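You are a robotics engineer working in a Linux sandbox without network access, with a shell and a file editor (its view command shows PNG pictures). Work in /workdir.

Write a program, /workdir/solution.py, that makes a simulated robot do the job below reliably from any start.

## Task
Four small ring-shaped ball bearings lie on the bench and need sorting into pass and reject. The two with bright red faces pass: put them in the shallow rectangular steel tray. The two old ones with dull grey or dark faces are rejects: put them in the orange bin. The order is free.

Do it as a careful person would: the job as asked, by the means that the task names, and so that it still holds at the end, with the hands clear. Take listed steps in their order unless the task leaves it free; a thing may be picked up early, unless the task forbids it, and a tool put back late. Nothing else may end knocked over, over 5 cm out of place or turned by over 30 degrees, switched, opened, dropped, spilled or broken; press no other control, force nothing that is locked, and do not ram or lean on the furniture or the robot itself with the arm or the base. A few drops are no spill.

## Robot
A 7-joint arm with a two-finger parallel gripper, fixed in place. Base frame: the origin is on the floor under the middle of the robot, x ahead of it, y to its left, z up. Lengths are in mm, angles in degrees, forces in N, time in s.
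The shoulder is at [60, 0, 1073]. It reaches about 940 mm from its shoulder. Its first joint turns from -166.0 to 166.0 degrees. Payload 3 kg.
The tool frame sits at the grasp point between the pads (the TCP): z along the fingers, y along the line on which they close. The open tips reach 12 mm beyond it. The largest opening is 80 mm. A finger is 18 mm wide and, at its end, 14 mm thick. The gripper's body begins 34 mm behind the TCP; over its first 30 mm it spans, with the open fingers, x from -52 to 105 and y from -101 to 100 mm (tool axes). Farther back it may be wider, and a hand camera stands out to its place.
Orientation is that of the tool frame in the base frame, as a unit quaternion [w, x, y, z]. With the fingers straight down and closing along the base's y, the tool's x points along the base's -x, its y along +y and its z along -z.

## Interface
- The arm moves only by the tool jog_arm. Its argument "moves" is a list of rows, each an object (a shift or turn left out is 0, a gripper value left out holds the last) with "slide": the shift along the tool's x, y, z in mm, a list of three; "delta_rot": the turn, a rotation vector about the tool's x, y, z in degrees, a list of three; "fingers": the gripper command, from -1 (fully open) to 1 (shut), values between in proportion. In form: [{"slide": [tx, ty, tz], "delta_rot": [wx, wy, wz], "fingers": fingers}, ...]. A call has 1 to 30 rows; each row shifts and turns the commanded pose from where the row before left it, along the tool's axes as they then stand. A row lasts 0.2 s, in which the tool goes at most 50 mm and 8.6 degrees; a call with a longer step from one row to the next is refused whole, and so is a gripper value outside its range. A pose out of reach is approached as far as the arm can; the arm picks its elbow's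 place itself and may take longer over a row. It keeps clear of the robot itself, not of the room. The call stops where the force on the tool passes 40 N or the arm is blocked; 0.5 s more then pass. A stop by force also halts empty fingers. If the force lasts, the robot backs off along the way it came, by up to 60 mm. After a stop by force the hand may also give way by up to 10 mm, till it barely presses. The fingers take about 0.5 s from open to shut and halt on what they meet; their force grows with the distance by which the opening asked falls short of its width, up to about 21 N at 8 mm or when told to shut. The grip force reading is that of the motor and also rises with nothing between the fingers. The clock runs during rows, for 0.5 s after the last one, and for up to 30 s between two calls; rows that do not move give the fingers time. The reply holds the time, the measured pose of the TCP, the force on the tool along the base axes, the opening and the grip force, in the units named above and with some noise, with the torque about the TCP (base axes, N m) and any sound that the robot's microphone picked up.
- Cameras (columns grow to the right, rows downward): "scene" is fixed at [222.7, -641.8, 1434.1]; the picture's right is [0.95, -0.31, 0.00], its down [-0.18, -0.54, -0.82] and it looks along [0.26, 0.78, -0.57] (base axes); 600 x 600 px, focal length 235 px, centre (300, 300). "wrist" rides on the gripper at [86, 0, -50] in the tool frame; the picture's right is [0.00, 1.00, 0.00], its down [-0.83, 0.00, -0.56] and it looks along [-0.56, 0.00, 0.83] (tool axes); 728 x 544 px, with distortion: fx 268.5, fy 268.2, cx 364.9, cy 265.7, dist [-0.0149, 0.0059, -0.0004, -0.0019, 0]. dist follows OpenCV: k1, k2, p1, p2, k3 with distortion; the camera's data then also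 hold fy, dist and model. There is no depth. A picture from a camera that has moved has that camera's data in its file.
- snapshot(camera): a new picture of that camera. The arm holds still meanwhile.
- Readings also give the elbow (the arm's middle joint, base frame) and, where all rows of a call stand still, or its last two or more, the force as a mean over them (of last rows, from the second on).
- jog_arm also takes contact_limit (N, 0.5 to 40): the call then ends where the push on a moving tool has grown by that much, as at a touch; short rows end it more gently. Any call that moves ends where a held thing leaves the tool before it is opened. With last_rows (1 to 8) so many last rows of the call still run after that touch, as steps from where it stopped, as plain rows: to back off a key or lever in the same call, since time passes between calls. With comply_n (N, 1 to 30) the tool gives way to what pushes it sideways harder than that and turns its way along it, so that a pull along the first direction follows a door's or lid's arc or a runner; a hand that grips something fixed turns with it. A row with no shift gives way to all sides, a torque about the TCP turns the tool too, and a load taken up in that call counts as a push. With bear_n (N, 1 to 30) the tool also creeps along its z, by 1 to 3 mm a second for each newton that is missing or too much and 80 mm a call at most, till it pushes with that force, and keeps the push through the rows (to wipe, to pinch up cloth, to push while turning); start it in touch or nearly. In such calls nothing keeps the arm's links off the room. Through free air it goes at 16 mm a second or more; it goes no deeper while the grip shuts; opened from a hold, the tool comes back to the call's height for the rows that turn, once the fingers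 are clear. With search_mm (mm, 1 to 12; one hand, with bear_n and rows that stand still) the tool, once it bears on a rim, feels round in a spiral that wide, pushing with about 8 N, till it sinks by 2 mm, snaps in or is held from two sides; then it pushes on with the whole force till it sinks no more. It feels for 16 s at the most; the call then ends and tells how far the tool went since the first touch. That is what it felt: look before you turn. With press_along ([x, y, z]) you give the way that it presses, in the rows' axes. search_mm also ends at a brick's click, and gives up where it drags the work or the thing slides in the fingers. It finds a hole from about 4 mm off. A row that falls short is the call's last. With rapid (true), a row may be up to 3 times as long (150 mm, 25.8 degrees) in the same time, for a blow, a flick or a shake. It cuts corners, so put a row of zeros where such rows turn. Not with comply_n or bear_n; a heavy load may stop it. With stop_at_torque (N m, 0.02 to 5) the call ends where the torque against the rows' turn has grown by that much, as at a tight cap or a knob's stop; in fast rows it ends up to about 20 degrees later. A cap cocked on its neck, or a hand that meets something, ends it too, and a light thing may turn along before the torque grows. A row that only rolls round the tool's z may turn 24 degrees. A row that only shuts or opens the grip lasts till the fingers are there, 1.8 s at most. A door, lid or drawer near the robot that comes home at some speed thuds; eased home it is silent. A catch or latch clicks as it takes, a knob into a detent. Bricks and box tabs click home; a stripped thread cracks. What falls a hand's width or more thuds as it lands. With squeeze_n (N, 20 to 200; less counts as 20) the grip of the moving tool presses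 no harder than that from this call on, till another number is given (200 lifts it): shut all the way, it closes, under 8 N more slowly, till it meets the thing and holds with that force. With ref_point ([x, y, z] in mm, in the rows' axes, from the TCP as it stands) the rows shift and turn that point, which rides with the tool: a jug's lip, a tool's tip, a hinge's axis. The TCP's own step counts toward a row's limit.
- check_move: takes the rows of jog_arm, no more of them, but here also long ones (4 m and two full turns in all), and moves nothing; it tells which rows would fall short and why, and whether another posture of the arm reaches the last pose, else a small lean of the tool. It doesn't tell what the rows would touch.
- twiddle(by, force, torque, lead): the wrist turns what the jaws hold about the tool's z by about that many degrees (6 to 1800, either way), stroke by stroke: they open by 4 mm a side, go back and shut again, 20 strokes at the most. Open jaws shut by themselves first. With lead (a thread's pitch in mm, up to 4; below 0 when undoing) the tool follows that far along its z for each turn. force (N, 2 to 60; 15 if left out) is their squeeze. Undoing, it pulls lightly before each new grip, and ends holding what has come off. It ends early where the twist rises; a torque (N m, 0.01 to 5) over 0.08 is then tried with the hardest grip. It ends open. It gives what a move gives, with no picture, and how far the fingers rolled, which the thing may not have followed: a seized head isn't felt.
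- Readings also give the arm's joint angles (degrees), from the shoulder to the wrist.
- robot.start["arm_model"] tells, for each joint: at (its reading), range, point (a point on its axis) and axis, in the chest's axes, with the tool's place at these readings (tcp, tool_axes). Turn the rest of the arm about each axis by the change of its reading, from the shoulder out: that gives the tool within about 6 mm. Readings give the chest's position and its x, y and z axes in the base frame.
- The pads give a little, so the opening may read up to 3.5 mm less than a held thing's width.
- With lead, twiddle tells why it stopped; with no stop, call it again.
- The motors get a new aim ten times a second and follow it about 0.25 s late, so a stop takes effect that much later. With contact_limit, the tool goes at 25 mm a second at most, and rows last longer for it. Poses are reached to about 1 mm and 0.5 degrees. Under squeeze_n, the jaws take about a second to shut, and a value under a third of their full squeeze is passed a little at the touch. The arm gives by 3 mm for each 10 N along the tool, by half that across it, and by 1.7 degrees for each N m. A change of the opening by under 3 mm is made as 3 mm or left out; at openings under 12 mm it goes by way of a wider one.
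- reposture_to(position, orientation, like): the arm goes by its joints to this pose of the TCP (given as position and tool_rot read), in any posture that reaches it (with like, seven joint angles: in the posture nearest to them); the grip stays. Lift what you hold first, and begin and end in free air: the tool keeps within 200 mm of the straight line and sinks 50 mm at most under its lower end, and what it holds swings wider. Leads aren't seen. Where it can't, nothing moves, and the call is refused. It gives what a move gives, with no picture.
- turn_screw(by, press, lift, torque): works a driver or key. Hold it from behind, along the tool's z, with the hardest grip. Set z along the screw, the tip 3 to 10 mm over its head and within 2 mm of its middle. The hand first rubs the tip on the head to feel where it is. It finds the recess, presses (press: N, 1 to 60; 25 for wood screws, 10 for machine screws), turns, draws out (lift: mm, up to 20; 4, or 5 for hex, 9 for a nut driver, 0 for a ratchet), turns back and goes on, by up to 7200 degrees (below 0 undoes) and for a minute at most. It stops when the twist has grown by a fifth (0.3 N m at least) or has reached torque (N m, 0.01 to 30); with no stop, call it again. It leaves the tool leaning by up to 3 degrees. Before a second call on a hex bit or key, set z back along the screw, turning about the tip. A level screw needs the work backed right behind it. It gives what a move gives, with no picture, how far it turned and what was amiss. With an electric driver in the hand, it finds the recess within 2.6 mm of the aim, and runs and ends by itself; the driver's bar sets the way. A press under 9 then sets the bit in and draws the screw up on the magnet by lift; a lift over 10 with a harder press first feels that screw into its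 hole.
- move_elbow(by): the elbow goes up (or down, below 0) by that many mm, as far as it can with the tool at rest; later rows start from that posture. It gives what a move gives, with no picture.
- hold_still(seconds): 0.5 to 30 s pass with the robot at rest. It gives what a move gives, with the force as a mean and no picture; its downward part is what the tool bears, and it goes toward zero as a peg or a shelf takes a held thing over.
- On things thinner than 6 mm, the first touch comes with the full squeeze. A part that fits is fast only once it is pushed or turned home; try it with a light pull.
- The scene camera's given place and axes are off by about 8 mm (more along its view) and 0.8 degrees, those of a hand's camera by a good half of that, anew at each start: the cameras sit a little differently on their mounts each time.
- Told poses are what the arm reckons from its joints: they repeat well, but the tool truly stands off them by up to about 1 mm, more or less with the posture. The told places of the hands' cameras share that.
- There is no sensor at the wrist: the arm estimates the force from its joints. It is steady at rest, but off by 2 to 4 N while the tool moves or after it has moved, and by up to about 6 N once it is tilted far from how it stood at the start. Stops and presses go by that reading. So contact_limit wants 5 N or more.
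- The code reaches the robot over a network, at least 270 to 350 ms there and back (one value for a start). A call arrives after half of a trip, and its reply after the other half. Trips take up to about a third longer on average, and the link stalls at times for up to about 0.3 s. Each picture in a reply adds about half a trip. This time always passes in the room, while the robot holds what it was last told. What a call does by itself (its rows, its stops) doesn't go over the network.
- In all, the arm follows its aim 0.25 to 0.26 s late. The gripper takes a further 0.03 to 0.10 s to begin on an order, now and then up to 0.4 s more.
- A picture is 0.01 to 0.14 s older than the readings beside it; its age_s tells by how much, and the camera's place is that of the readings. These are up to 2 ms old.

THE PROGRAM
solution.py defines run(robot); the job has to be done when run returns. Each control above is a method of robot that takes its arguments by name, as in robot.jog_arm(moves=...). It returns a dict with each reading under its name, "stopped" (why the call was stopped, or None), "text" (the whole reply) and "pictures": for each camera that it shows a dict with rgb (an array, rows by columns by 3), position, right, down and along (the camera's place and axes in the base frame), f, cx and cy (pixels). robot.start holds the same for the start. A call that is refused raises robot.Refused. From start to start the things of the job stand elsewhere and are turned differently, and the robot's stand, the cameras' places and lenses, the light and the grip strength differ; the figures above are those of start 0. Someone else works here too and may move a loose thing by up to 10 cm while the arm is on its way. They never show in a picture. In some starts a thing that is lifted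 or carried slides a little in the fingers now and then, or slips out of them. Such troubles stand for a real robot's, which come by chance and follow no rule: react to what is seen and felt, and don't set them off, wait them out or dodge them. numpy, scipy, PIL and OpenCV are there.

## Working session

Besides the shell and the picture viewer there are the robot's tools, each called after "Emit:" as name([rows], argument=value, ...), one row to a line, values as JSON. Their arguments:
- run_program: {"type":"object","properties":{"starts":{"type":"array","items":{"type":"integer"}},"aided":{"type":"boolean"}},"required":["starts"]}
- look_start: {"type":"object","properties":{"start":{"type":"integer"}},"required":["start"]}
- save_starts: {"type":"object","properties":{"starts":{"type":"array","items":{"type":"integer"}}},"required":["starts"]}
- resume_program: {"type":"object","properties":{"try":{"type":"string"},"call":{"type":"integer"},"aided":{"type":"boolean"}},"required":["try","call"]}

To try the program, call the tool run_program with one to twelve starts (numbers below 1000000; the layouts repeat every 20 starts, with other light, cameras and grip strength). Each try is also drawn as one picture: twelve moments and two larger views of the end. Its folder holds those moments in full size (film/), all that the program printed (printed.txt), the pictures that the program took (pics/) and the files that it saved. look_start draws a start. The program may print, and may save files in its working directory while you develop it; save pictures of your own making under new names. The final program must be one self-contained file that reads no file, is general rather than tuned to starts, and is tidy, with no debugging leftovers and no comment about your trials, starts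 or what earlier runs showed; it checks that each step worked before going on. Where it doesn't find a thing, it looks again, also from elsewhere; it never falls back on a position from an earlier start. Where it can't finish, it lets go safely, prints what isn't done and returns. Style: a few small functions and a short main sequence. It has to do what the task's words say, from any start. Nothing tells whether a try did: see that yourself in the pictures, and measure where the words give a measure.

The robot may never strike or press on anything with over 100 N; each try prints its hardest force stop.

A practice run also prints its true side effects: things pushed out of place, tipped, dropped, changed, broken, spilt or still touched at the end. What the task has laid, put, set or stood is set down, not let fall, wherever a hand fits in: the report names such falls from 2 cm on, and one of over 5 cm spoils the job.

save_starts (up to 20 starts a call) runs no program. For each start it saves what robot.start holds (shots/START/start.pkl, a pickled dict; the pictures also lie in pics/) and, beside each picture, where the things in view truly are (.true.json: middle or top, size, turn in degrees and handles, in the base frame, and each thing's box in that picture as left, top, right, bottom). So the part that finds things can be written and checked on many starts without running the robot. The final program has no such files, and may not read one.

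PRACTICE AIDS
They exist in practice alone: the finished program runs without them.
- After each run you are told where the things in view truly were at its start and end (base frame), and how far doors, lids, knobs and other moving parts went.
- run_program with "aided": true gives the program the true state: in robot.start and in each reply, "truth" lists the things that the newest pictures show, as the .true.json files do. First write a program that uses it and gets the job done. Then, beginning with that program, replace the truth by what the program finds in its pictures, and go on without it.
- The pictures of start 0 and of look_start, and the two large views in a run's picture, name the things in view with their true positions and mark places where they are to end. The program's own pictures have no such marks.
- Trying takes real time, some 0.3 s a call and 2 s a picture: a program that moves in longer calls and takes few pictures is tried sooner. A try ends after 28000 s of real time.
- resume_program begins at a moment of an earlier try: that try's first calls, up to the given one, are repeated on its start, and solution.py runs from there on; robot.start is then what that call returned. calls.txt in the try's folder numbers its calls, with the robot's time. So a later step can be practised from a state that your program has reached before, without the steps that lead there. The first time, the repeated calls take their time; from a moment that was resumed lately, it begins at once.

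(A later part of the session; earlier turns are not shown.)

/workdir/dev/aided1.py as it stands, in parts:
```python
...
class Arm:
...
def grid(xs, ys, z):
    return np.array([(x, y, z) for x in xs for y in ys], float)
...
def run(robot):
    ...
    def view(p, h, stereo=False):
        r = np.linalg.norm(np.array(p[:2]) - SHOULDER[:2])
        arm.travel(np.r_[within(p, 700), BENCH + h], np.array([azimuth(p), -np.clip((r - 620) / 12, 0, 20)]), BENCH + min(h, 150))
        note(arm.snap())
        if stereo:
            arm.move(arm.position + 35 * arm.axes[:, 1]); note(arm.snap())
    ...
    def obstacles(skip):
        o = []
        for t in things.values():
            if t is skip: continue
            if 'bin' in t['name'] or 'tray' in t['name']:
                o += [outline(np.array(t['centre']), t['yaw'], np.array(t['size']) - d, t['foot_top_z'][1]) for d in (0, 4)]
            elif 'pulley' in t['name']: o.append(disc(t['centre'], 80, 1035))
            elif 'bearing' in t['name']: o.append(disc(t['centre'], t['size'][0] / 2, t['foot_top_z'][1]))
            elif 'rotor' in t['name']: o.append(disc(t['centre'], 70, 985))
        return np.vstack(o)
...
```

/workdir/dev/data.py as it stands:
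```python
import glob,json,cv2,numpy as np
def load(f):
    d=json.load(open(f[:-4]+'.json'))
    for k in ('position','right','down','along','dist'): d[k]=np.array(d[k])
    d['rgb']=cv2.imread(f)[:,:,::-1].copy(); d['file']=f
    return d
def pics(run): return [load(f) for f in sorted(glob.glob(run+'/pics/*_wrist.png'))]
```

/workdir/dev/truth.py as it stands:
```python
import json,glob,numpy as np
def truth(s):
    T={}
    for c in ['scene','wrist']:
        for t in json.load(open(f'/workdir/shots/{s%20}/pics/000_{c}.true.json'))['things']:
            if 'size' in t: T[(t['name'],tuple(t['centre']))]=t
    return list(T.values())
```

View /workdir/dev/v.png

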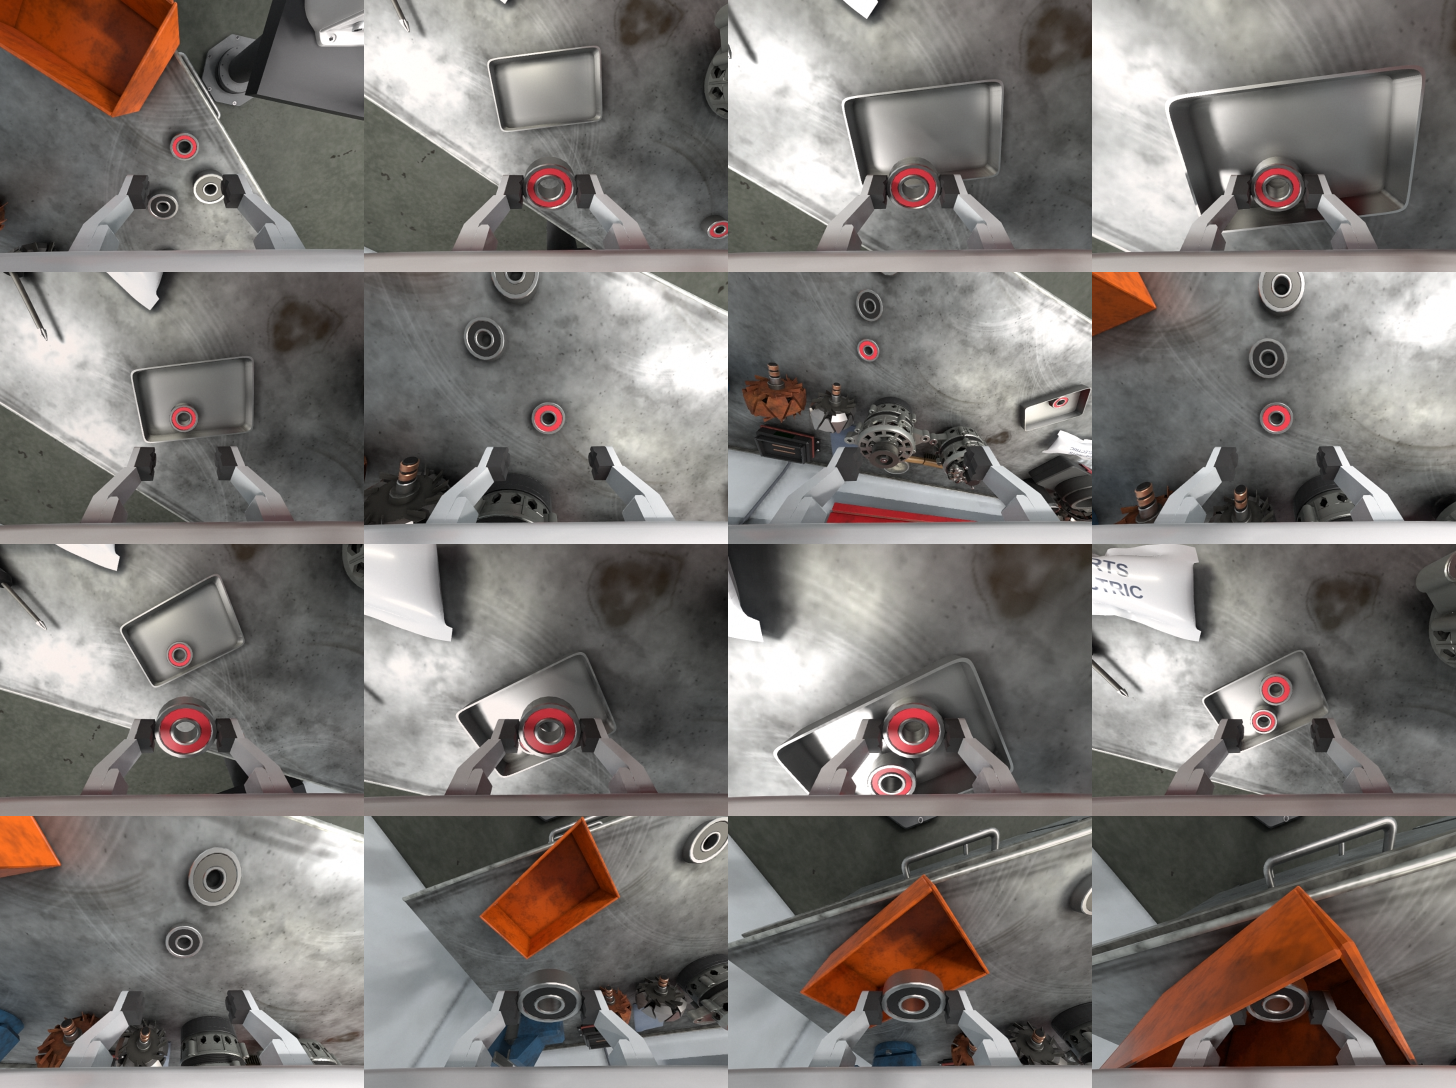

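```bash
cd /workdir && cat > dev/per.py <<'E'
import sys; sys.path.insert(0,'/workdir/dev')
import itertools, time
import numpy as np, cv2
from scipy.spatial.transform import Rotation
from scipy.optimize import least_squares
from data import pics
from truth import truth
cv2.setNumThreads(1)

class View:
    def __init__(self, picture, mount=np.zeros(6)):
        self.K = np.array([[picture['f'], 0, picture['cx']], [0, picture['fy'], picture['cy']], [0, 0, 1]])
        self.rgb = cv2.undistort(picture['rgb'], self.K, np.array(picture['dist']))
        self.told = np.c_[picture['right'], picture['down'], picture['along']], np.array(picture['position'])
        self.free = np.zeros(self.rgb.shape[:2], np.uint8)
        self.free[4:490, 4:-4] = 1
        cv2.fillPoly(self.free, [np.array([(215, 335), (300, 335), (325, 305), (405,305), (430, 335), (520, 335), (600, 495), (130, 495)])], 0)
        self.correct(mount)
    def correct(self, mount):
        R, C = self.told
        self.R, self.C = R @ Rotation.from_rotvec(mount[3:], degrees=True).as_matrix(), C + R @ mount[:3]
    def project(self, points):
        q = (points - self.C) @ self.R @ self.K.T
        return q[..., :2] / np.maximum(q[..., 2:], 1e-3)
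    def on_plane(self, pixels, z):
        rays = np.c_[pixels, np.ones(len(pixels))] @ np.linalg.inv(self.K).T @ self.R.T
        return self.C[:2] + rays[:, :2] * (z - self.C[2]) / rays[:, 2:]
    def top(self, centre, z, half, step=1.0):
        H = self.K @ self.R.T @ np.c_[[step, 0, 0], [0, step, 0], np.r_[centre - half, z] - self.C]
        n = int(2 * half / step) + 1
        warp = lambda image: cv2.warpPerspective(image, H, (n, n), flags=cv2.INTER_LINEAR | cv2.WARP_INVERSE_MAP)
        ahead = H[2, 0] * np.arange(n) + H[2, 1] * np.arange(n)[:, None] + H[2, 2] > 0
        return warp(self.rgb.astype(np.float32)), (warp(self.free) > 0) & ahead

def texture(view, centre, z, half):
    rgb, seen = view.top(centre, z, half)
    g = np.log(rgb.mean(2) + 20)
    return np.tanh((cv2.GaussianBlur(g, (0, 0), 1) - cv2.GaussianBlur(g, (0, 0), 5)) * 15), seen

def calibrate(views, centre, bench, half=300, verbose=False):
    tops = [texture(v, centre, bench, half) for v in views]
    ties = []
    for (a, (A, sa)), (b, (B, sb)) in itertools.combinations(zip(views, tops), 2):
        pa, pb = [], []
        for x, y in itertools.product(range(50, 2 * half - 50, 30), repeat=2):
            box = lambda r: np.s_[y - r:y + r + 1, x - r:x + r + 1]
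            if sa[box(25)].all() and sb[box(30)].all():
                _, best, _, at = cv2.minMaxLoc(cv2.matchTemplate(B[box(50)], A[box(25)], cv2.TM_CCOEFF_NORMED))
                if best > 0.6:
                    pa.append(np.r_[centre - half + (x, y), bench]); pb.append(pa[-1] + np.r_[np.array(at) - 25, 0])
        if pa: ties.append((a, a.project(np.array(pa)), b, b.project(np.array(pb))))
    def misfit(p):
        for v in views: v.correct(p[:6])
        return np.concatenate([(a.on_plane(ua, p[6]) - b.on_plane(ub, p[6])).ravel() for a, ua, b, ub in ties] + [p[:3] / 5, p[3:6] / 0.5])
    p = least_squares(misfit, np.r_[np.zeros(6), bench], loss='soft_l1', f_scale=3).x
    fit = least_squares(misfit, p, loss='cauchy')
    r = misfit(fit.x)[:-6]
    if verbose: print([len(t[1]) for t in ties], 'med %.2f inl %.2f' % (np.median(abs(r)), (abs(r) < 1.5).mean()), np.round(fit.x, 2))
    return fit.x[:6], fit.x[6]

if __name__ == '__main__':
    for s in (1,2,3,5,6,8,12,16):
        P = pics(f'runs/004_start{s}')
        B = [t for t in truth(s) if 'bearing' in t['name']]
        c = np.mean([b['centre'][:2] for b in B], 0)
        t=time.time()
        for idx in ((0,2,4,6),(2,4,6,8),(0,2,4,6,8,9)):
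            calibrate([View(P[i]) for i in idx], c, 885., verbose=True)
        print(s, time.time()-t)
E
python dev/per.py
```

```text
[85, 93, 79, 85, 35, 52] med 0.49 inl 0.69 [ 7.3000e-01  2.8000e-01 -4.4900e+00 -2.0000e-02  1.2000e-01 -2.4000e-01
  8.8116e+02]
[85, 35, 25, 52, 39, 27] med 0.41 inl 0.75 [ 1.4400e+00 -6.3000e-01 -4.5100e+00 -4.0000e-02  6.0000e-02 -2.5000e-01
  8.8065e+02]
[85, 93, 79, 37, 71, 85, 35, 25, 45, 52, 39, 75, 27, 58, 29] med 0.40 inl 0.78 [ 9.600e-01 -4.800e-01 -3.800e+00 -1.000e-02  9.000e-02 -2.200e-01
  8.799e+02]
1 1.4647798538208008
[90, 128, 79] med 0.38 inl 0.83 [-1.8700e+00 -1.6500e+00 -8.1000e-01  1.9000e-01  4.0000e-02  3.4000e-01
  8.7796e+02]
[79, 26, 25] med 0.44 inl 0.77 [-5.0000e-01  1.2800e+00 -8.3900e+00  3.0000e-02  2.0000e-02  2.7000e-01
  8.8721e+02]
[90, 128, 29, 7, 79, 26, 25, 7] med 0.36 inl 0.84 [-1.9500e+00  6.2000e-01 -3.6600e+00  2.3000e-01  7.0000e-02  3.4000e-01
  8.8124e+02]
2 0.9316086769104004
[83, 61, 8, 64, 27, 41] med 0.33 inl 0.83 [ 2.6000e+00  6.6400e+00  2.6600e+00 -2.6000e-01 -7.1000e-01  5.4000e-01
  8.8578e+02]
[64, 27, 21, 41, 48, 7] med 0.39 inl 0.82 [ 3.8300e+00  5.3400e+00  5.1200e+00 -3.3000e-01 -6.8000e-01  4.7000e-01
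  8.8266e+02]
[83, 61, 8, 18, 52, 64, 27, 21, 66, 41, 48, 122, 7, 57, 48] med 0.35 inl 0.83 [ 2.6800e+00  5.7700e+00  3.5200e+00 -2.9000e-01 -7.4000e-01  5.5000e-01
  8.8447e+02]
3 1.1911392211914062
[52, 109, 27, 44, 10] med 0.32 inl 0.89 [ 1.1800e+00 -3.3600e+00  7.3000e-01  2.9000e-01  9.0000e-02 -1.3000e-01
  8.8569e+02]
[44, 4, 10, 27] med 0.35 inl 0.86 [-4.5000e-01 -1.9500e+00  6.1900e+00  4.2000e-01  5.0000e-02  1.0000e-02
  8.7928e+02]
[52, 109, 27, 20, 15, 44, 4, 10, 27, 26, 10] med 0.39 inl 0.89 [-1.2500e+00 -2.4800e+00  5.2100e+00  3.0000e-01  1.2000e-01  7.0000e-02
  8.8031e+02]
5 0.784675121307373
[20, 15, 56, 18, 47] med 0.50 inl 0.65 [-2.7200e+00 -1.1900e+00 -1.2500e+00 -4.2000e-01 -2.2000e-01 -1.0000e-02
  8.7648e+02]
[56, 18, 17, 47, 36, 1] med 0.41 inl 0.73 [-3.250e+00  2.700e-01 -2.650e+00 -2.900e-01 -2.700e-01  2.000e-02
  8.783e+02]
[20, 15, 6, 13, 56, 18, 17, 1, 47, 36, 44, 1, 27, 16] med 0.69 inl 0.65 [-4.210e+00  3.000e-01 -4.390e+00 -4.500e-01 -2.000e-01  3.000e-02
  8.802e+02]
6 0.8806636333465576
[12, 85, 80, 50, 6, 69] med 0.32 inl 0.80 [-1.2600e+00  4.5000e-01 -2.0400e+00 -2.7000e-01  1.7000e-01 -2.2000e-01
  8.7816e+02]
[50, 6, 9, 69, 30, 2] med 0.24 inl 0.82 [-1.3800e+00  1.3700e+00 -2.3700e+00 -1.2000e-01  1.5000e-01 -2.1000e-01
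  8.7866e+02]
[12, 85, 80, 31, 16, 50, 6, 9, 69, 30, 15, 2, 11, 4] med 0.41 inl 0.75 [-1.7200e+00  2.2100e+00 -3.8700e+00 -2.7000e-01  2.2000e-01 -2.5000e-01
  8.8068e+02]
8 1.0126562118530273
[34, 63, 14, 82, 31, 40] med 0.38 inl 0.82 [ 2.5600e+00 -1.1000e+00  3.5700e+00  5.0000e-02  6.0000e-02 -2.2000e-01
  8.8004e+02]
[82, 31, 37, 40, 35, 6] med 0.31 inl 0.85 [ 2.1600e+00 -1.4400e+00  3.6100e+00 -4.0000e-02  4.0000e-02 -2.0000e-01
  8.7983e+02]
[34, 63, 14, 14, 15, 82, 31, 37, 71, 40, 35, 86, 6, 38, 35] med 0.34 inl 0.81 [ 2.3300e+00 -1.7200e+00  3.9200e+00 -0.0000e+00  7.0000e-02 -2.1000e-01
  8.7958e+02]
12 1.1952223777770996
[124, 73, 19, 71, 19, 18] med 0.48 inl 0.77 [ 7.7300e+00  6.1400e+00 -4.0500e+00  1.4000e-01  5.8000e-01  4.0000e-02
  8.8844e+02]
[71, 19, 25, 18, 43, 7] med 0.46 inl 0.80 [ 7.6900e+00  7.7000e-01  2.5200e+00 -2.6000e-01  5.8000e-01  3.0000e-02
  8.7993e+02]
[124, 73, 19, 22, 20, 71, 19, 25, 19, 18, 43, 17, 7, 38, 3] med 0.46 inl 0.78 [ 4.9000e+00  2.5900e+00  1.8800e+00 -3.0000e-02  4.9000e-01  2.2000e-01
  8.8037e+02]
16 1.0748682022094727
```

```bash
cd /workdir && cat > dev/prof.py <<'E'
from per import *
import pickle
import matplotlib; matplotlib.use('Agg'); import matplotlib.pyplot as plt
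cal={}
fig,ax=plt.subplots(4,1,figsize=(9,9))
for s in (1,2,3,5,6,8,12,16):
    P = pics(f'runs/004_start{s}')
    B = [t for t in truth(s) if 'bearing' in t['name']]
    c = np.mean([b['centre'][:2] for b in B], 0)
    cal[s]=calibrate([View(P[i]) for i in (0,2,4,6,8,9)], c, 882.)
    for i in (2,4,6):
        v=View(P[i],cal[s][0])
        for b in B:
            c=np.array(b['centre'][:2])
            if np.linalg.norm(c-v.C[:2])>230: continue
            rgb,seen=v.top(c,cal[s][1]+b['size'][2],32,.5)
            if not seen.all(): continue
            pol=cv2.warpPolar(rgb,(64,72),(64,64),64,cv2.INTER_LINEAR)
            ax[[40,46,47,51].index(b['size'][0])].plot(np.arange(64)/2,np.median(np.log(pol[...,1]+20),0),lw=.7)
pickle.dump(cal,open('dev/cal.pkl','wb'))
for a in ax: a.grid(); a.set_xticks(range(0,33,2))
plt.tight_layout(); plt.savefig('dev/v.png',dpi=90)
E
python dev/prof.py
```

```text
Traceback (most recent call last):
  File "/workdir/dev/prof.py", line 3, in <module>
    import matplotlib; matplotlib.use('Agg'); import matplotlib.pyplot as plt
    ^^^^^^^^^^^^^^^^^
ModuleNotFoundError: No module named 'matplotlib'
```

View /workdir/dev/v.png

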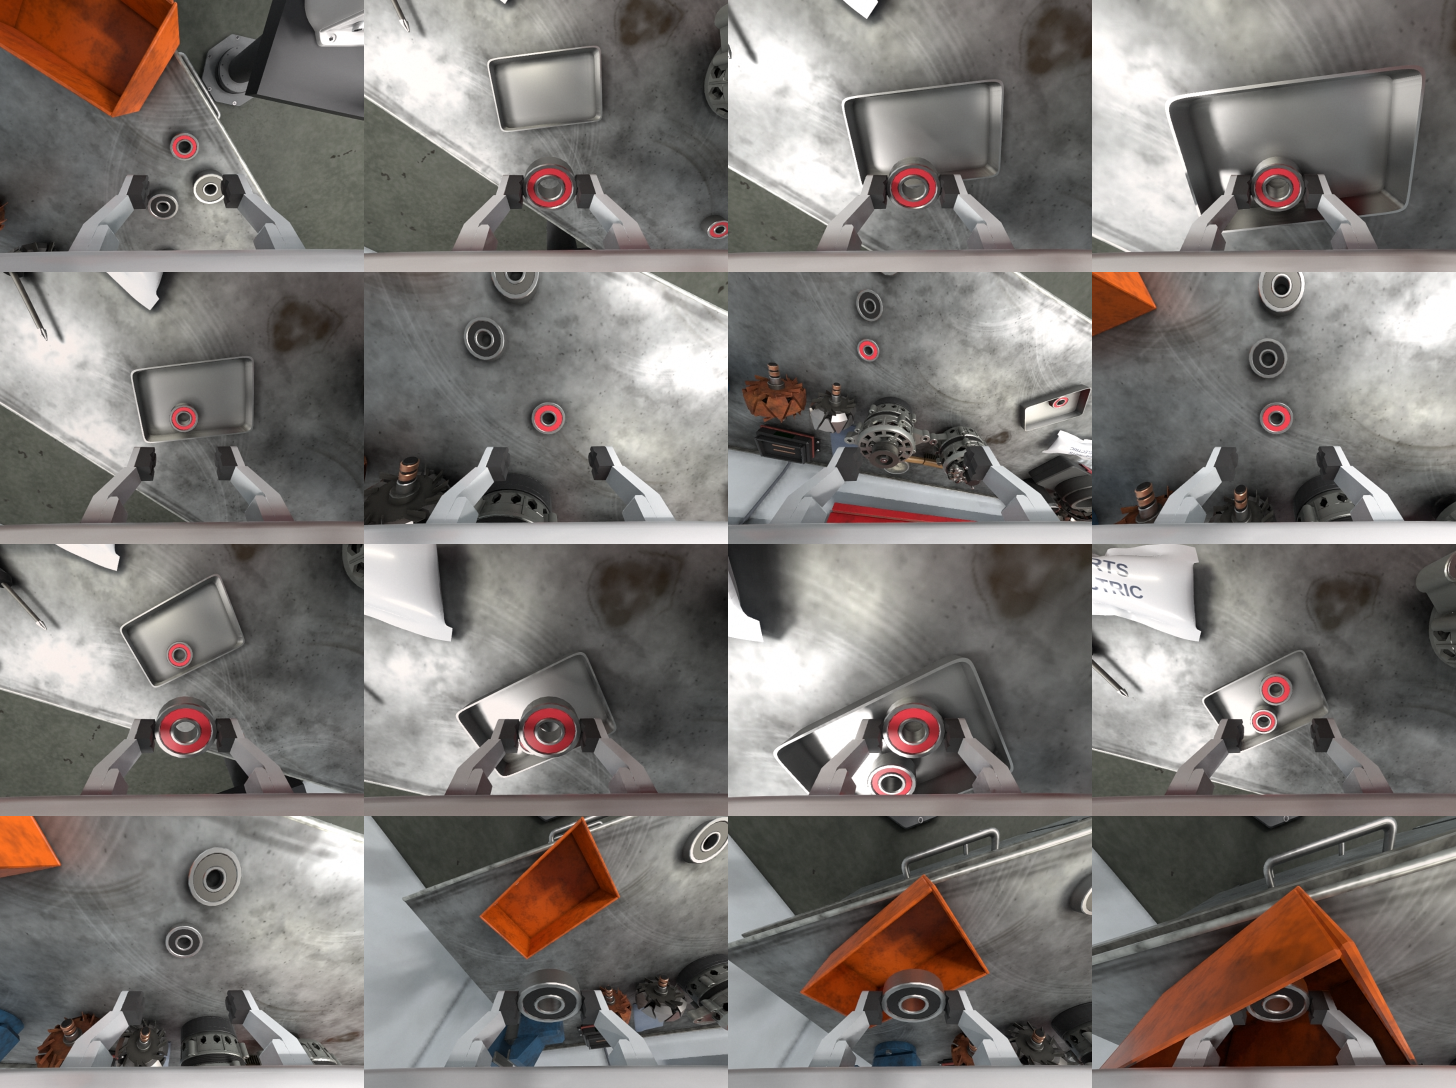

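```bash
cd /workdir && cat > dev/prof.py <<'E'
from per import *
import pickle
cal={}
im=np.full((800,660,3),255,'u1')
for r in range(0,33,2):
    cv2.line(im,(r*20,0),(r*20,800),(220,220,220)); cv2.putText(im,str(r),(r*20,795),0,.4,(0,0,0))
for s in (1,2,3,5,6,8,12,16):
    P = pics(f'runs/004_start{s}')
    B = [t for t in truth(s) if 'bearing' in t['name']]
    c = np.mean([b['centre'][:2] for b in B], 0)
    cal[s]=calibrate([View(P[i]) for i in (0,2,4,6,8,9)], c, 882.)
    for i in (2,4,6):
        v=View(P[i],cal[s][0])
        for b in B:
            c=np.array(b['centre'][:2])
            if np.linalg.norm(c-v.C[:2])>230: continue
            rgb,seen=v.top(c,cal[s][1]+b['size'][2],32,.5)
            if not seen.all(): continue
            pol=cv2.warpPolar(rgb,(64,72),(64,64),64,cv2.INTER_LINEAR)
            k=[40,46,47,51].index(b['size'][0]); y=np.median(np.log(pol[...,1]+20),0)
            cv2.polylines(im,[np.c_[np.arange(64)*10,k*200+190-(y-3.3)*75].astype(int)],False,tuple(int(c) for c in np.random.randint(0,200,3)))
pickle.dump(cal,open('dev/cal.pkl','wb'))
cv2.imwrite('dev/v.png',im)
E
python dev/prof.py
```

```text
(no output)
```

View /workdir/dev/v.png

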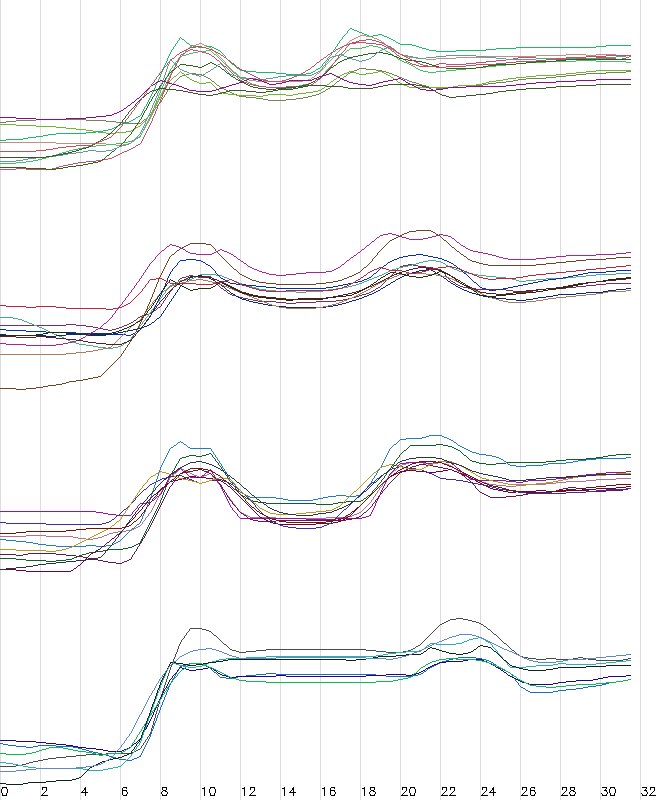

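```bash
cd /workdir && cat > dev/ring.py <<'E'
from per import *
import pickle
from scipy.optimize import minimize

def ring_candidates(view, centre, z, half):
    rgb, seen = view.top(centre, z, half)
    g = np.log(rgb[..., 1] + 20)
    grad = cv2.Sobel(g, -1, 1, 0) + 1j * cv2.Sobel(g, -1, 0, 1)
    field = (grad ** 2 / (abs(grad) ** 2 + 0.05)).astype(np.complex64)
    offset = np.arange(-27, 28) + 1j * np.arange(-27, 28)[:, None] + 1e-6
    kernel = (offset / abs(offset)) ** 2 * ((abs(offset) > 5) & (abs(offset) < 27)) / abs(offset)
    kernel /= abs(kernel).sum()
    votes = cv2.filter2D(field.real, -1, kernel.real) + cv2.filter2D(field.imag, -1, kernel.imag)
    votes *= cv2.erode(seen.astype(np.uint8), np.ones((41, 41)))
    peaks = np.argwhere((votes == cv2.dilate(votes, np.ones((25, 25)))) & (votes > 0.2))
    return [(centre - half + p[::-1], votes[p[0], p[1]]) for p in peaks]

def ring_fit(view, xy, z):
    rgb, _ = view.top(xy, z, 36, 0.5)
    g = np.log(rgb[..., 1] + 20)
    unroll = lambda image, d: cv2.warpPolar(image, (60, 48), tuple(72 + 2 * d), 60, cv2.INTER_LINEAR)
    def edges(d):
        return np.diff(unroll(g, d), axis=1)[:, 12:]
    d = minimize(lambda d: -(np.clip(edges(d), -.06, .06).mean(0) ** 2).sum(), np.zeros(2), method='Nelder-Mead', options=dict(initial_simplex=[[0, 0], [1, 0], [0, 1]], xatol=0.1)).x
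    pol = unroll(g, d)
    prof = np.median(pol, 0)
    ridge = 2 * pol[:, 34:52] - pol[:, 28:46] - pol[:, 40:58]
    k = np.median(ridge, 0).argmax()
    R = (34 + k) / 2 + 2
    e = np.diff(cv2.blur(pol, (3, 3)), axis=1)
    def agree(lo, hi):
        x = e[:, lo:hi]; m = np.median(x, 0)
        return (x @ m) / (np.linalg.norm(x, axis=1) * np.linalg.norm(m) + 1e-4)
    inner, outer = agree(12, 28), agree(28, int(2 * R) + 3)
    col = np.median(unroll(rgb, d)[:, 26:32].reshape(-1, 3), 0)
    return xy + d, 2 * R, dict(inner=inner.mean(), outer=outer.mean(), ridge=np.median(ridge[:, k]), rq=np.percentile(ridge[:, k], 25), flat=np.median(abs(pol[:, 26:32] - prof[26:32])), red=(col[0] - col[1]) / (col[0] + col[1]))

if __name__ == '__main__':
    cal = pickle.load(open('dev/cal.pkl', 'rb'))
    T, F, miss = [], [], []
    sets = [(s, i, View(pics(f'runs/004_start{s}')[i], cal[s][0]), cal[s][1]) for s in cal for i in (0, 2, 4, 6)]
    sets += [(s, -1, View(pickle.load(open(f'shots/{s}/start.pkl', 'rb'))['pictures']['wrist']), 880.) for s in range(20) if s not in cal]
    t0 = time.time()
    for s, i, v, bench in sets:
        B = [t for t in truth(s) if 'bearing' in t['name']]
        z = bench + 13.5; c = v.on_plane(np.array([[365, 200.]]), z)[0]
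        hit = set()
        for xy, vote in ring_candidates(v, c, z, 350):
            xy, D, f = ring_fit(v, xy, z)
            d = [np.linalg.norm(xy - b['centre'][:2]) for b in B]; k = int(np.argmin(d))
            f['vote'] = vote; f['range'] = np.linalg.norm(np.r_[xy, z] - v.C)
            if d[k] < 15: hit.add(k); T.append((s, i, B[k]['size'][0], D, d[k], f))
            else: F.append((s, i, xy, D, f))
        for k, b in enumerate(B):
            u = v.project(np.r_[b['centre'][:2], z])
            if k not in hit and 20 < u[0] < 708 and 20 < u[1] < 300 and abs(c - b['centre'][:2]).max() < 330: miss.append((s, i, b['size'][0], u.round(), round(np.linalg.norm(b['centre'] - v.C))))
    print(len(sets), time.time() - t0, len(T), len(F), 'miss', miss)
    keys = list(T[0][-1])
    for D in (40, 46, 47, 51):
        t = [x for x in T if x[2] == D]
        print(D, len(t), 'D', np.percentile([x[3] for x in t], [0, 10, 50, 90, 100]), 'err', np.round(np.percentile([x[4] for x in t if x[1] >= 0], [50, 90, 100]), 1))
        print('   ', *['%s %s' % (k, np.round(np.percentile([x[-1][k] for x in t], [0, 10, 50, 100]), 2)) for k in keys])
    print('F  ', *['%s %s' % (k, np.round(np.percentile([x[-1][k] for x in F], [0, 10, 50, 90, 100]), 2)) for k in keys])
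    for x in sorted(F, key=lambda x: -min(x[-1]['inner'], x[-1]['outer']))[:6]: print(x[:2], x[2].round(), x[3], {k: round(float(v), 2) for k, v in x[-1].items()})
    for x in sorted(T, key=lambda x: min(x[-1]['inner'], x[-1]['outer']))[:8]: print(x[:4], {k: round(float(v), 2) for k, v in x[-1].items()})
E
python dev/ring.py
```

```text
44 2.525892972946167 111 137 miss [(6, 4, 51.0, array([282.,  22.]), 316), (8, 6, 40.0, array([239.,  26.]), 305)]
40 26 D [39. 40. 40. 41. 51.] err [1.8 3.3 6.4]
    inner [0.4  0.95 0.97 0.99] outer [0.36 0.83 0.92 0.96] ridge [0.03 0.39 0.83 1.43] rq [-0.19  0.19  0.64  1.26] flat [0.01 0.02 0.03 0.16] red [0.17 0.31 0.39 0.52] vote [0.22 0.41 0.57 0.72] range [305.14 323.26 405.46 530.65]
46 28 D [38. 45. 46. 46. 47.] err [1.7 3.2 9.6]
    inner [0.69 0.95 0.97 1.  ] outer [0.44 0.87 0.93 0.96] ridge [0.12 0.61 0.79 1.33] rq [0.04 0.46 0.63 1.09] flat [0.01 0.01 0.02 0.11] red [0.32 0.35 0.49 0.54] vote [0.2  0.57 0.63 0.78] range [294.05 308.82 390.44 558.72]
47 32 D [44.  45.1 46.  46.9 47. ] err [1.5 2.9 3.4]
    inner [0.96 0.96 0.97 0.99] outer [0.9  0.92 0.95 0.98] ridge [0.37 0.69 0.94 1.45] rq [0.3  0.49 0.82 1.17] flat [0.01 0.01 0.02 0.1 ] red [-0.03 -0.02  0.01  0.05] vote [0.49 0.58 0.65 0.75] range [293.09 318.23 427.53 633.48]
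51 25 D [49. 50. 51. 51. 51.] err [1.5 2.6 3.2]
    inner [0.95 0.95 0.98 0.99] outer [0.88 0.91 0.93 0.95] ridge [0.33 0.5  0.76 1.2 ] rq [0.24 0.4  0.6  1.03] flat [0.01 0.01 0.02 0.04] red [-0.02 -0.02 -0.    0.02] vote [0.5  0.52 0.55 0.64] range [300.51 313.91 421.22 521.  ]
F   inner [0.28 0.59 0.86 0.96 0.99] outer [-0.    0.29  0.5   0.85  0.96] ridge [-0.    0.01  0.04  0.16  0.49] rq [-0.11 -0.07 -0.01  0.04  0.21] flat [0.02 0.05 0.13 0.27 0.43] red [-0.05 -0.03 -0.01  0.02  0.1 ] vote [0.2  0.21 0.24 0.33 0.49] range [303.66 414.13 502.78 616.84 664.33]
(12, 6) [961. 532.] 38.0 {'inner': 0.96, 'outer': 0.96, 'ridge': 0.17, 'rq': 0.12, 'flat': 0.15, 'red': -0.04, 'vote': 0.49, 'range': 534.75}
(6, 6) [ 343. 1012.] 38.0 {'inner': 0.96, 'outer': 0.93, 'ridge': 0.17, 'rq': 0.12, 'flat': 0.14, 'red': -0.0, 'vote': 0.48, 'range': 553.46}
(8, 6) [ 327. 1063.] 38.0 {'inner': 0.93, 'outer': 0.93, 'ridge': 0.32, 'rq': 0.21, 'flat': 0.27, 'red': -0.04, 'vote': 0.45, 'range': 622.61}
(8, 6) [-313. 1053.] 38.0 {'inner': 0.95, 'outer': 0.92, 'ridge': 0.16, 'rq': 0.07, 'flat': 0.13, 'red': -0.01, 'vote': 0.35, 'range': 623.34}
(16, 6) [428. 965.] 38.0 {'inner': 0.96, 'outer': 0.91, 'ridge': 0.11, 'rq': 0.08, 'flat': 0.13, 'red': 0.03, 'vote': 0.39, 'range': 540.88}
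(3, 6) [-309.  982.] 38.0 {'inner': 0.9, 'outer': 0.89, 'ridge': 0.2, 'rq': 0.13, 'flat': 0.14, 'red': 0.02, 'vote': 0.34, 'range': 569.71}
(16, 0, 40.0, np.float64(51.0)) {'inner': 0.4, 'outer': 0.36, 'ridge': 0.03, 'rq': -0.19, 'flat': 0.16, 'red': 0.17, 'vote': 0.22, 'range': 499.18}
(12, 0, 46.0, np.float64(38.0)) {'inner': 0.69, 'outer': 0.44, 'ridge': 0.12, 'rq': 0.04, 'flat': 0.11, 'red': 0.33, 'vote': 0.2, 'range': 558.72}
(1, 0, 40.0, np.float64(41.0)) {'inner': 0.94, 'outer': 0.62, 'ridge': 0.48, 'rq': 0.16, 'flat': 0.03, 'red': 0.38, 'vote': 0.42, 'range': 530.65}
(13, -1, 40.0, np.float64(40.0)) {'inner': 0.96, 'outer': 0.81, 'ridge': 0.38, 'rq': 0.19, 'flat': 0.06, 'red': 0.36, 'vote': 0.43, 'range': 505.75}
(11, -1, 40.0, np.float64(40.0)) {'inner': 0.98, 'outer': 0.84, 'ridge': 0.58, 'rq': 0.32, 'flat': 0.02, 'red': 0.46, 'vote': 0.54, 'range': 414.08}
(2, 2, 46.0, np.float64(46.0)) {'inner': 0.96, 'outer': 0.85, 'ridge': 0.74, 'rq': 0.62, 'flat': 0.03, 'red': 0.48, 'vote': 0.63, 'range': 486.78}
(9, -1, 40.0, np.float64(40.0)) {'inner': 0.93, 'outer': 0.86, 'ridge': 0.43, 'rq': 0.21, 'flat': 0.05, 'red': 0.39, 'vote': 0.39, 'range': 469.22}
(3, 2, 46.0, np.float64(46.0)) {'inner': 0.97, 'outer': 0.86, 'ridge': 1.12, 'rq': 0.94, 'flat': 0.06, 'red': 0.33, 'vote': 0.59, 'range': 369.43}
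```

```bash
cd /workdir && cat > dev/box.py <<'E'
from per import *
import pickle
from scipy.optimize import minimize
from scipy.ndimage import map_coordinates
SIZE = dict(tray=(150, 100, 22), bin=(170, 100, 70))

def edge_field(rgb, soft=0.05):
    g = np.log(rgb + 20)
    grad = cv2.Sobel(g, -1, 1, 0) + 1j * cv2.Sobel(g, -1, 0, 1)
    return (grad ** 2).mean(2) / ((abs(grad) ** 2).mean(2) + soft)

def outline(size, yaw):
    """points (4 sides x n, complex) and doubled normals"""
    t = np.linspace(-0.9, 0.9, 60)
    a, b = size[0] / 2 - 1, size[1] / 2 - 1
    turn = np.exp(1j * np.radians(yaw))
    return np.array([a + 1j * b * t, -a + 1j * b * t, a * t + 1j * b, a * t - 1j * b]) * turn, np.array([[1], [1], [-1], [-1]]) * turn ** 2

def find_box(view, kind, centre, bench, half=350):
    size = SIZE[kind]; z = bench + size[2]
    rgb, seen = view.top(centre, z, half, 2)
    field = edge_field(rgb) * cv2.erode(seen.astype(np.uint8), np.ones((3, 3)))
    orange = cv2.blur(((rgb[..., 0] > 1.5 * rgb[..., 1]) & (rgb[..., 1] > 1.3 * rgb[..., 2])).astype(np.float32), (35, 35))
    allowed = (orange > 0.5) == (kind == 'bin')
    best = (-1,)
    for yaw in range(0, 180, 3):
        p, normal = outline(size, yaw)
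        kernel = np.zeros((101, 101), complex)
        np.add.at(kernel, (np.rint(p.imag / 2).astype(int) + 50, np.rint(p.real / 2).astype(int) + 50), normal / p.size)
        votes = (cv2.filter2D(field.real, -1, kernel.real, borderType=0) + cv2.filter2D(field.imag, -1, kernel.imag, borderType=0)) * allowed
        _, v, _, at = cv2.minMaxLoc(votes)
        best = max(best, (v, *at, yaw))
    xy = centre - half + 2 * np.array(best[1:3])
    rgb, seen = view.top(xy, z, 110)
    field = edge_field(rgb, 0.05)
    field = cv2.GaussianBlur(field.real, (0, 0), 1) + 1j * cv2.GaussianBlur(field.imag, (0, 0), 1)
    def support(q):
        p, normal = outline(size, q[2])
        return (map_coordinates(field, [p.imag + 110 + q[1], p.real + 110 + q[0]], order=1) / normal).real.mean(1)
    q0 = np.array([0, 0, best[3]], float)
    q = minimize(lambda q: -support(q).mean(), q0, method='Nelder-Mead', options=dict(initial_simplex=np.vstack([q0, q0 + 1.5 * np.eye(3)]), xatol=0.1)).x
    return xy + q[:2], q[2], support(q), best[0]

if __name__ == '__main__':
    cal = pickle.load(open('dev/cal.pkl', 'rb'))
    res = []
    for s in map(int, sys.argv[1:]):
        P = pics(f'runs/004_start{s}')
        for i, p in enumerate(P):
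            if i in (1, 3, 5, 7): continue
            v = View(p, cal[s][0]); v.free[4:490, 4:-4] = 1
            for kind in SIZE:
                t = [t for t in truth(s) if kind in t['name']][0]
                c = v.on_plane(np.array([[365, 200.]]), 890)[0]
                t0 = time.time()
                xy, yaw, sup, vote = find_box(v, kind, c, cal[s][1])
                o = outline(SIZE[kind], t['yaw'])[0].ravel()
                u = v.project(np.c_[o.real + t['centre'][0], o.imag + t['centre'][1], np.full(len(o), t['foot_top_z'][1])])
                vis = ((u[:, 0] > 0) & (u[:, 0] < 728) & (u[:, 1] > 0) & (u[:, 1] < 490)).mean()
                res.append(dict(s=s, i=i, kind=kind, err=np.linalg.norm(xy - t['centre'][:2]), dyaw=(yaw - t['yaw'] + 90) % 180 - 90, sup=sup, vote=vote, vis=vis, rng=np.linalg.norm(t['centre'] - v.C), t=time.time() - t0, xy=xy, off=abs(c - t['centre'][:2]).max()))
    pickle.dump(res, open(f'dev/box_{sys.argv[1]}.pkl', 'wb'))
E
cat > dev/boxrep.py <<'E'
import pickle,numpy as np
R=sum([pickle.load(open(f'dev/box_{k}.pkl','rb')) for k in (1,6)],[])
print('t',np.mean([r['t'] for r in R]))
sh=lambda r:print('  ',r['s'],r['i'],'err %.1f dyaw %.1f vis %.2f rng %d vote %.2f'%(r['err'],r['dyaw'],r['vis'],r['rng'],r['vote']),np.round(r['sup'],2),r['xy'].round())
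for k in ('tray','bin'):
    A=[r for r in R if r['kind']==k]
    G=[r for r in A if r['err']<6]; F=[r for r in A if r['err']>=6]
    print(k,len(G),len(F),'err',np.round(np.percentile([r['err'] for r in G],[50,90,100]),1),'dyaw',np.round(np.percentile([abs(r['dyaw']) for r in G],[50,90,100]),1))
    print(' good mean',np.round(np.percentile([r['sup'].mean() for r in G if r['vis']>.95],[0,10,50,90]),2),'min',np.round(np.percentile([r['sup'].min() for r in G if r['vis']>.95],[0,10,50,90]),2))
    print(' worst false'); [sh(r) for r in sorted(F,key=lambda r:-r['sup'].mean()-r['sup'].min())[:5]]
    print(' missed'); [sh(r) for r in F if r['vis']>.95 and r['off']<270]
    print(' weakest'); [sh(r) for r in sorted([r for r in G if r['vis']>.95],key=lambda r:r['sup'].mean()+r['sup'].min())[:5]]
E
(python dev/box.py 1 2 3 5 & python dev/box.py 6 8 12 16; wait); python dev/boxrep.py
```

```text
t 0.4953524287977175
tray 109 110 err [1.5 2.5 4.8] dyaw [0.3 0.7 1.1]
 good mean [0.42 0.57 0.82 0.86] min [-0.04  0.22  0.63  0.81]
 worst false
   1 2 err 44.8 dyaw 0.9 vis 1.00 rng 585 vote 0.47 [0.47 0.59 0.78 0.68] [ 96. 745.]
   1 26 err 50.2 dyaw 1.2 vis 1.00 rng 549 vote 0.52 [0.4  0.56 0.64 0.79] [ 98. 740.]
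   8 0 err 19.2 dyaw 0.3 vis 0.69 rng 450 vote 0.60 [0.63 0.34 0.73 0.71] [ 15. 776.]
   2 14 err 34.9 dyaw -1.2 vis 0.97 rng 548 vote 0.52 [0.68 0.54 0.35 0.62] [ 10. 802.]
   3 2 err 738.0 dyaw -3.2 vis 0.00 rng 605 vote 0.44 [0.7  0.55 0.73 0.26] [753. 678.]
 missed
   1 20 err 42.9 dyaw -0.9 vis 1.00 rng 325 vote 0.54 [0.26 0.54 0.5  0.29] [ 92. 745.]
   8 15 err 37.3 dyaw -88.4 vis 1.00 rng 156 vote 0.55 [0.33 0.72 0.64 0.21] [-11. 824.]
 weakest
   3 15 err 4.8 dyaw -1.1 vis 1.00 rng 396 vote 0.43 [0.64 0.16 0.81 0.05] [ 20. 754.]
   8 10 err 0.4 dyaw 0.1 vis 1.00 rng 159 vote 0.58 [ 0.63  0.81 -0.04  0.87] [  0. 788.]
   6 15 err 2.2 dyaw -0.1 vis 1.00 rng 158 vote 0.51 [0.78 0.31 0.06 0.84] [109. 768.]
   2 10 err 0.4 dyaw -0.3 vis 1.00 rng 145 vote 0.63 [ 0.81  0.87  0.91 -0.04] [-12. 829.]
   3 12 err 2.3 dyaw -0.6 vis 1.00 rng 152 vote 0.54 [0.34 0.83 0.81 0.1 ] [ 20. 757.]
bin 66 153 err [1.3 4.1 4.5] dyaw [0.2 0.4 1.3]
 good mean [0.58 0.61 0.91 0.94] min [-0.3   0.26  0.87  0.91]
 worst false
   8 0 err 99.3 dyaw 0.1 vis 1.00 rng 611 vote 0.57 [0.36 0.64 0.61 0.47] [404. 406.]
   3 25 err 51.2 dyaw -87.5 vis 1.00 rng 249 vote 0.71 [0.67 0.65 0.86 0.1 ] [363. 414.]
   6 29 err 223.6 dyaw -66.4 vis 0.25 rng 364 vote 0.44 [0.52 0.2  0.49 0.2 ] [591. 631.]
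   6 25 err 222.8 dyaw -66.3 vis 0.25 rng 363 vote 0.44 [0.5  0.21 0.47 0.18] [590. 631.]
   6 23 err 222.7 dyaw -67.4 vis 0.25 rng 361 vote 0.43 [0.5  0.18 0.52 0.18] [590. 631.]
 missed
   1 27 err 30.1 dyaw 4.1 vis 1.00 rng 169 vote 0.49 [ 0.41  0.64  0.83 -0.06] [316. 384.]
   3 25 err 51.2 dyaw -87.5 vis 1.00 rng 249 vote 0.71 [0.67 0.65 0.86 0.1 ] [363. 414.]
 weakest
   16 20 err 1.3 dyaw -0.1 vis 1.00 rng 164 vote 0.61 [ 0.87  0.95  0.92 -0.3 ] [570.  55.]
   3 22 err 1.9 dyaw 0.1 vis 1.00 rng 160 vote 0.55 [0.41 0.93 0.92 0.08] [413. 420.]
   2 22 err 1.4 dyaw -0.3 vis 1.00 rng 168 vote 0.57 [0.94 0.44 0.89 0.09] [442. 211.]
   5 25 err 0.9 dyaw -0.2 vis 1.00 rng 159 vote 0.62 [0.55 0.9  0.88 0.09] [598. -60.]
   1 22 err 0.7 dyaw -0.4 vis 1.00 rng 162 vote 0.67 [0.48 0.93 0.86 0.19] [339. 404.]
```

```bash
cd /workdir && python - <<'E'
import pickle,numpy as np
for s in range(20):
    d=pickle.load(open(f'shots/{s}/start.pkl','rb'))
    if s==0: print(d.keys()); print(d['arm_model'])
    print(s,d['chest position'],d['position'],np.round(d['joint angles']).astype(int).tolist())
E
```

```text
dict_keys(['stopped', 'text', 'time_s', 'position', 'tool_rot', 'force', 'wrist_torque', 'width', 'finger_force', 'joint angles', 'elbow', 'chest position', 'chest axes', 'pictures', 'arm_model'])
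{'at': [30.14, -26.41, 2.38, 129.37, 1.09, 77.0, 32.03], 'range': [[-164.0, 164.0], [-99.0, 99.0], [-164.0, 164.0], [6.0, 174.0], [-164.0, 164.0], [-33.0, 179.0], [-209.0, 119.0]], 'point': [[60.0, 0.0, 0.0], [60.0, 0.0, 0.0], [-61.5, -70.6, 283.0], [0.6, -30.5, 319.7], [332.7, 179.1, 313.8], [332.7, 179.1, 313.8], [407.3, 225.8, 206.9]], 'axis': [[0.0, 0.0, 1.0], [-0.5022, 0.8648, 0.0], [-0.3846, -0.2234, 0.8956], [-0.5339, 0.8454, -0.0184], [0.8261, 0.5168, -0.2245], [-0.5304, 0.8478, 0.0], [0.0003, 0.0002, -1.0]], 'slides': [False, False, False, False, False, False, False], 'tcp': [407.4, 225.8, 106.9], 'tool_axes': [[-1.0, 0.0, -0.0003], [0.0, 1.0, 0.0002], [0.0003, 0.0002, -1.0]]}
0 [0.0, -0.1, 1073.1] [407.4, 225.7, 1180.1] [30, -26, 2, 129, 1, 77, 32]
1 [0.2, -0.2, 1073.1] [29.8, 490.8, 1266.6] [43, -17, 42, 102, 11, 90, 84]
2 [0.0, 0.1, 1073.0] [286.9, 339.3, 1235.4] [51, -27, 4, 122, 2, 85, 54]
3 [-0.1, -0.0, 1072.9] [340.5, 310.8, 1251.9] [43, -25, 4, 117, 2, 87, 46]
4 [0.0, 0.0, 1072.9] [85.5, 461.0, 1225.2] [68, -18, 16, 115, 5, 83, 82]
5 [-0.1, 0.1, 1072.8] [536.1, 24.0, 1244.2] [1, -15, 2, 109, 0, 86, 2]
6 [0.3, 0.1, 1072.9] [-107.3, 473.8, 1182.3] [67, -14, 38, 114, 9, 77, 102]
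7 [-0.2, -0.1, 1073.1] [364.9, 149.6, 1218.6] [20, -40, 5, 133, 3, 86, 23]
8 [-0.1, 0.1, 1073.1] [69.0, 486.7, 1168.6] [64, -15, 22, 119, 6, 75, 84]
9 [0.1, 0.2, 1072.9] [-78.1, 461.5, 1234.8] [78, -16, 25, 110, 7, 84, 101]
10 [-0.1, -0.0, 1073.1] [48.1, 438.0, 1198.7] [65, -24, 22, 123, 9, 80, 84]
11 [-0.0, -0.0, 1073.0] [312.3, 418.0, 1251.6] [56, -12, 2, 106, 0, 87, 58]
12 [0.0, -0.1, 1073.0] [359.0, 323.6, 1263.0] [44, -20, 3, 112, 1, 88, 46]
13 [-0.0, -0.0, 1072.9] [-37.8, 432.6, 1270.5] [74, -22, 23, 110, 8, 90, 95]
14 [0.1, -0.0, 1073.0] [341.5, 371.7, 1224.7] [50, -17, 2, 114, 1, 83, 52]
15 [0.1, 0.1, 1072.8] [235.4, 399.1, 1172.9] [81, -23, -12, 127, -5, 76, 70]
16 [-0.1, 0.0, 1073.1] [470.9, 5.7, 1162.1] [1, -27, 0, 132, 0, 75, 1]
17 [-0.1, -0.0, 1073.1] [356.1, 182.0, 1190.0] [27, -39, 4, 137, 2, 82, 29]
18 [-0.1, -0.1, 1073.1] [306.4, 396.8, 1261.7] [56, -16, 2, 108, 1, 88, 58]
19 [0.1, 0.0, 1073.1] [84.6, 368.4, 1232.6] [74, -34, 9, 127, 5, 87, 81]
```

```bash
cd /workdir && python - <<'E'
import pickle,numpy as np,cv2
ims=[cv2.resize(pickle.load(open(f'shots/{s}/start.pkl','rb'))['pictures']['wrist']['rgb'],(273,204),interpolation=cv2.INTER_AREA) for s in range(20)]
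cv2.imwrite('dev/v.png',np.vstack([np.hstack(ims[i:i+5]) for i in range(0,20,5)])[:,:,::-1])
E
```

```text
(no output)
```

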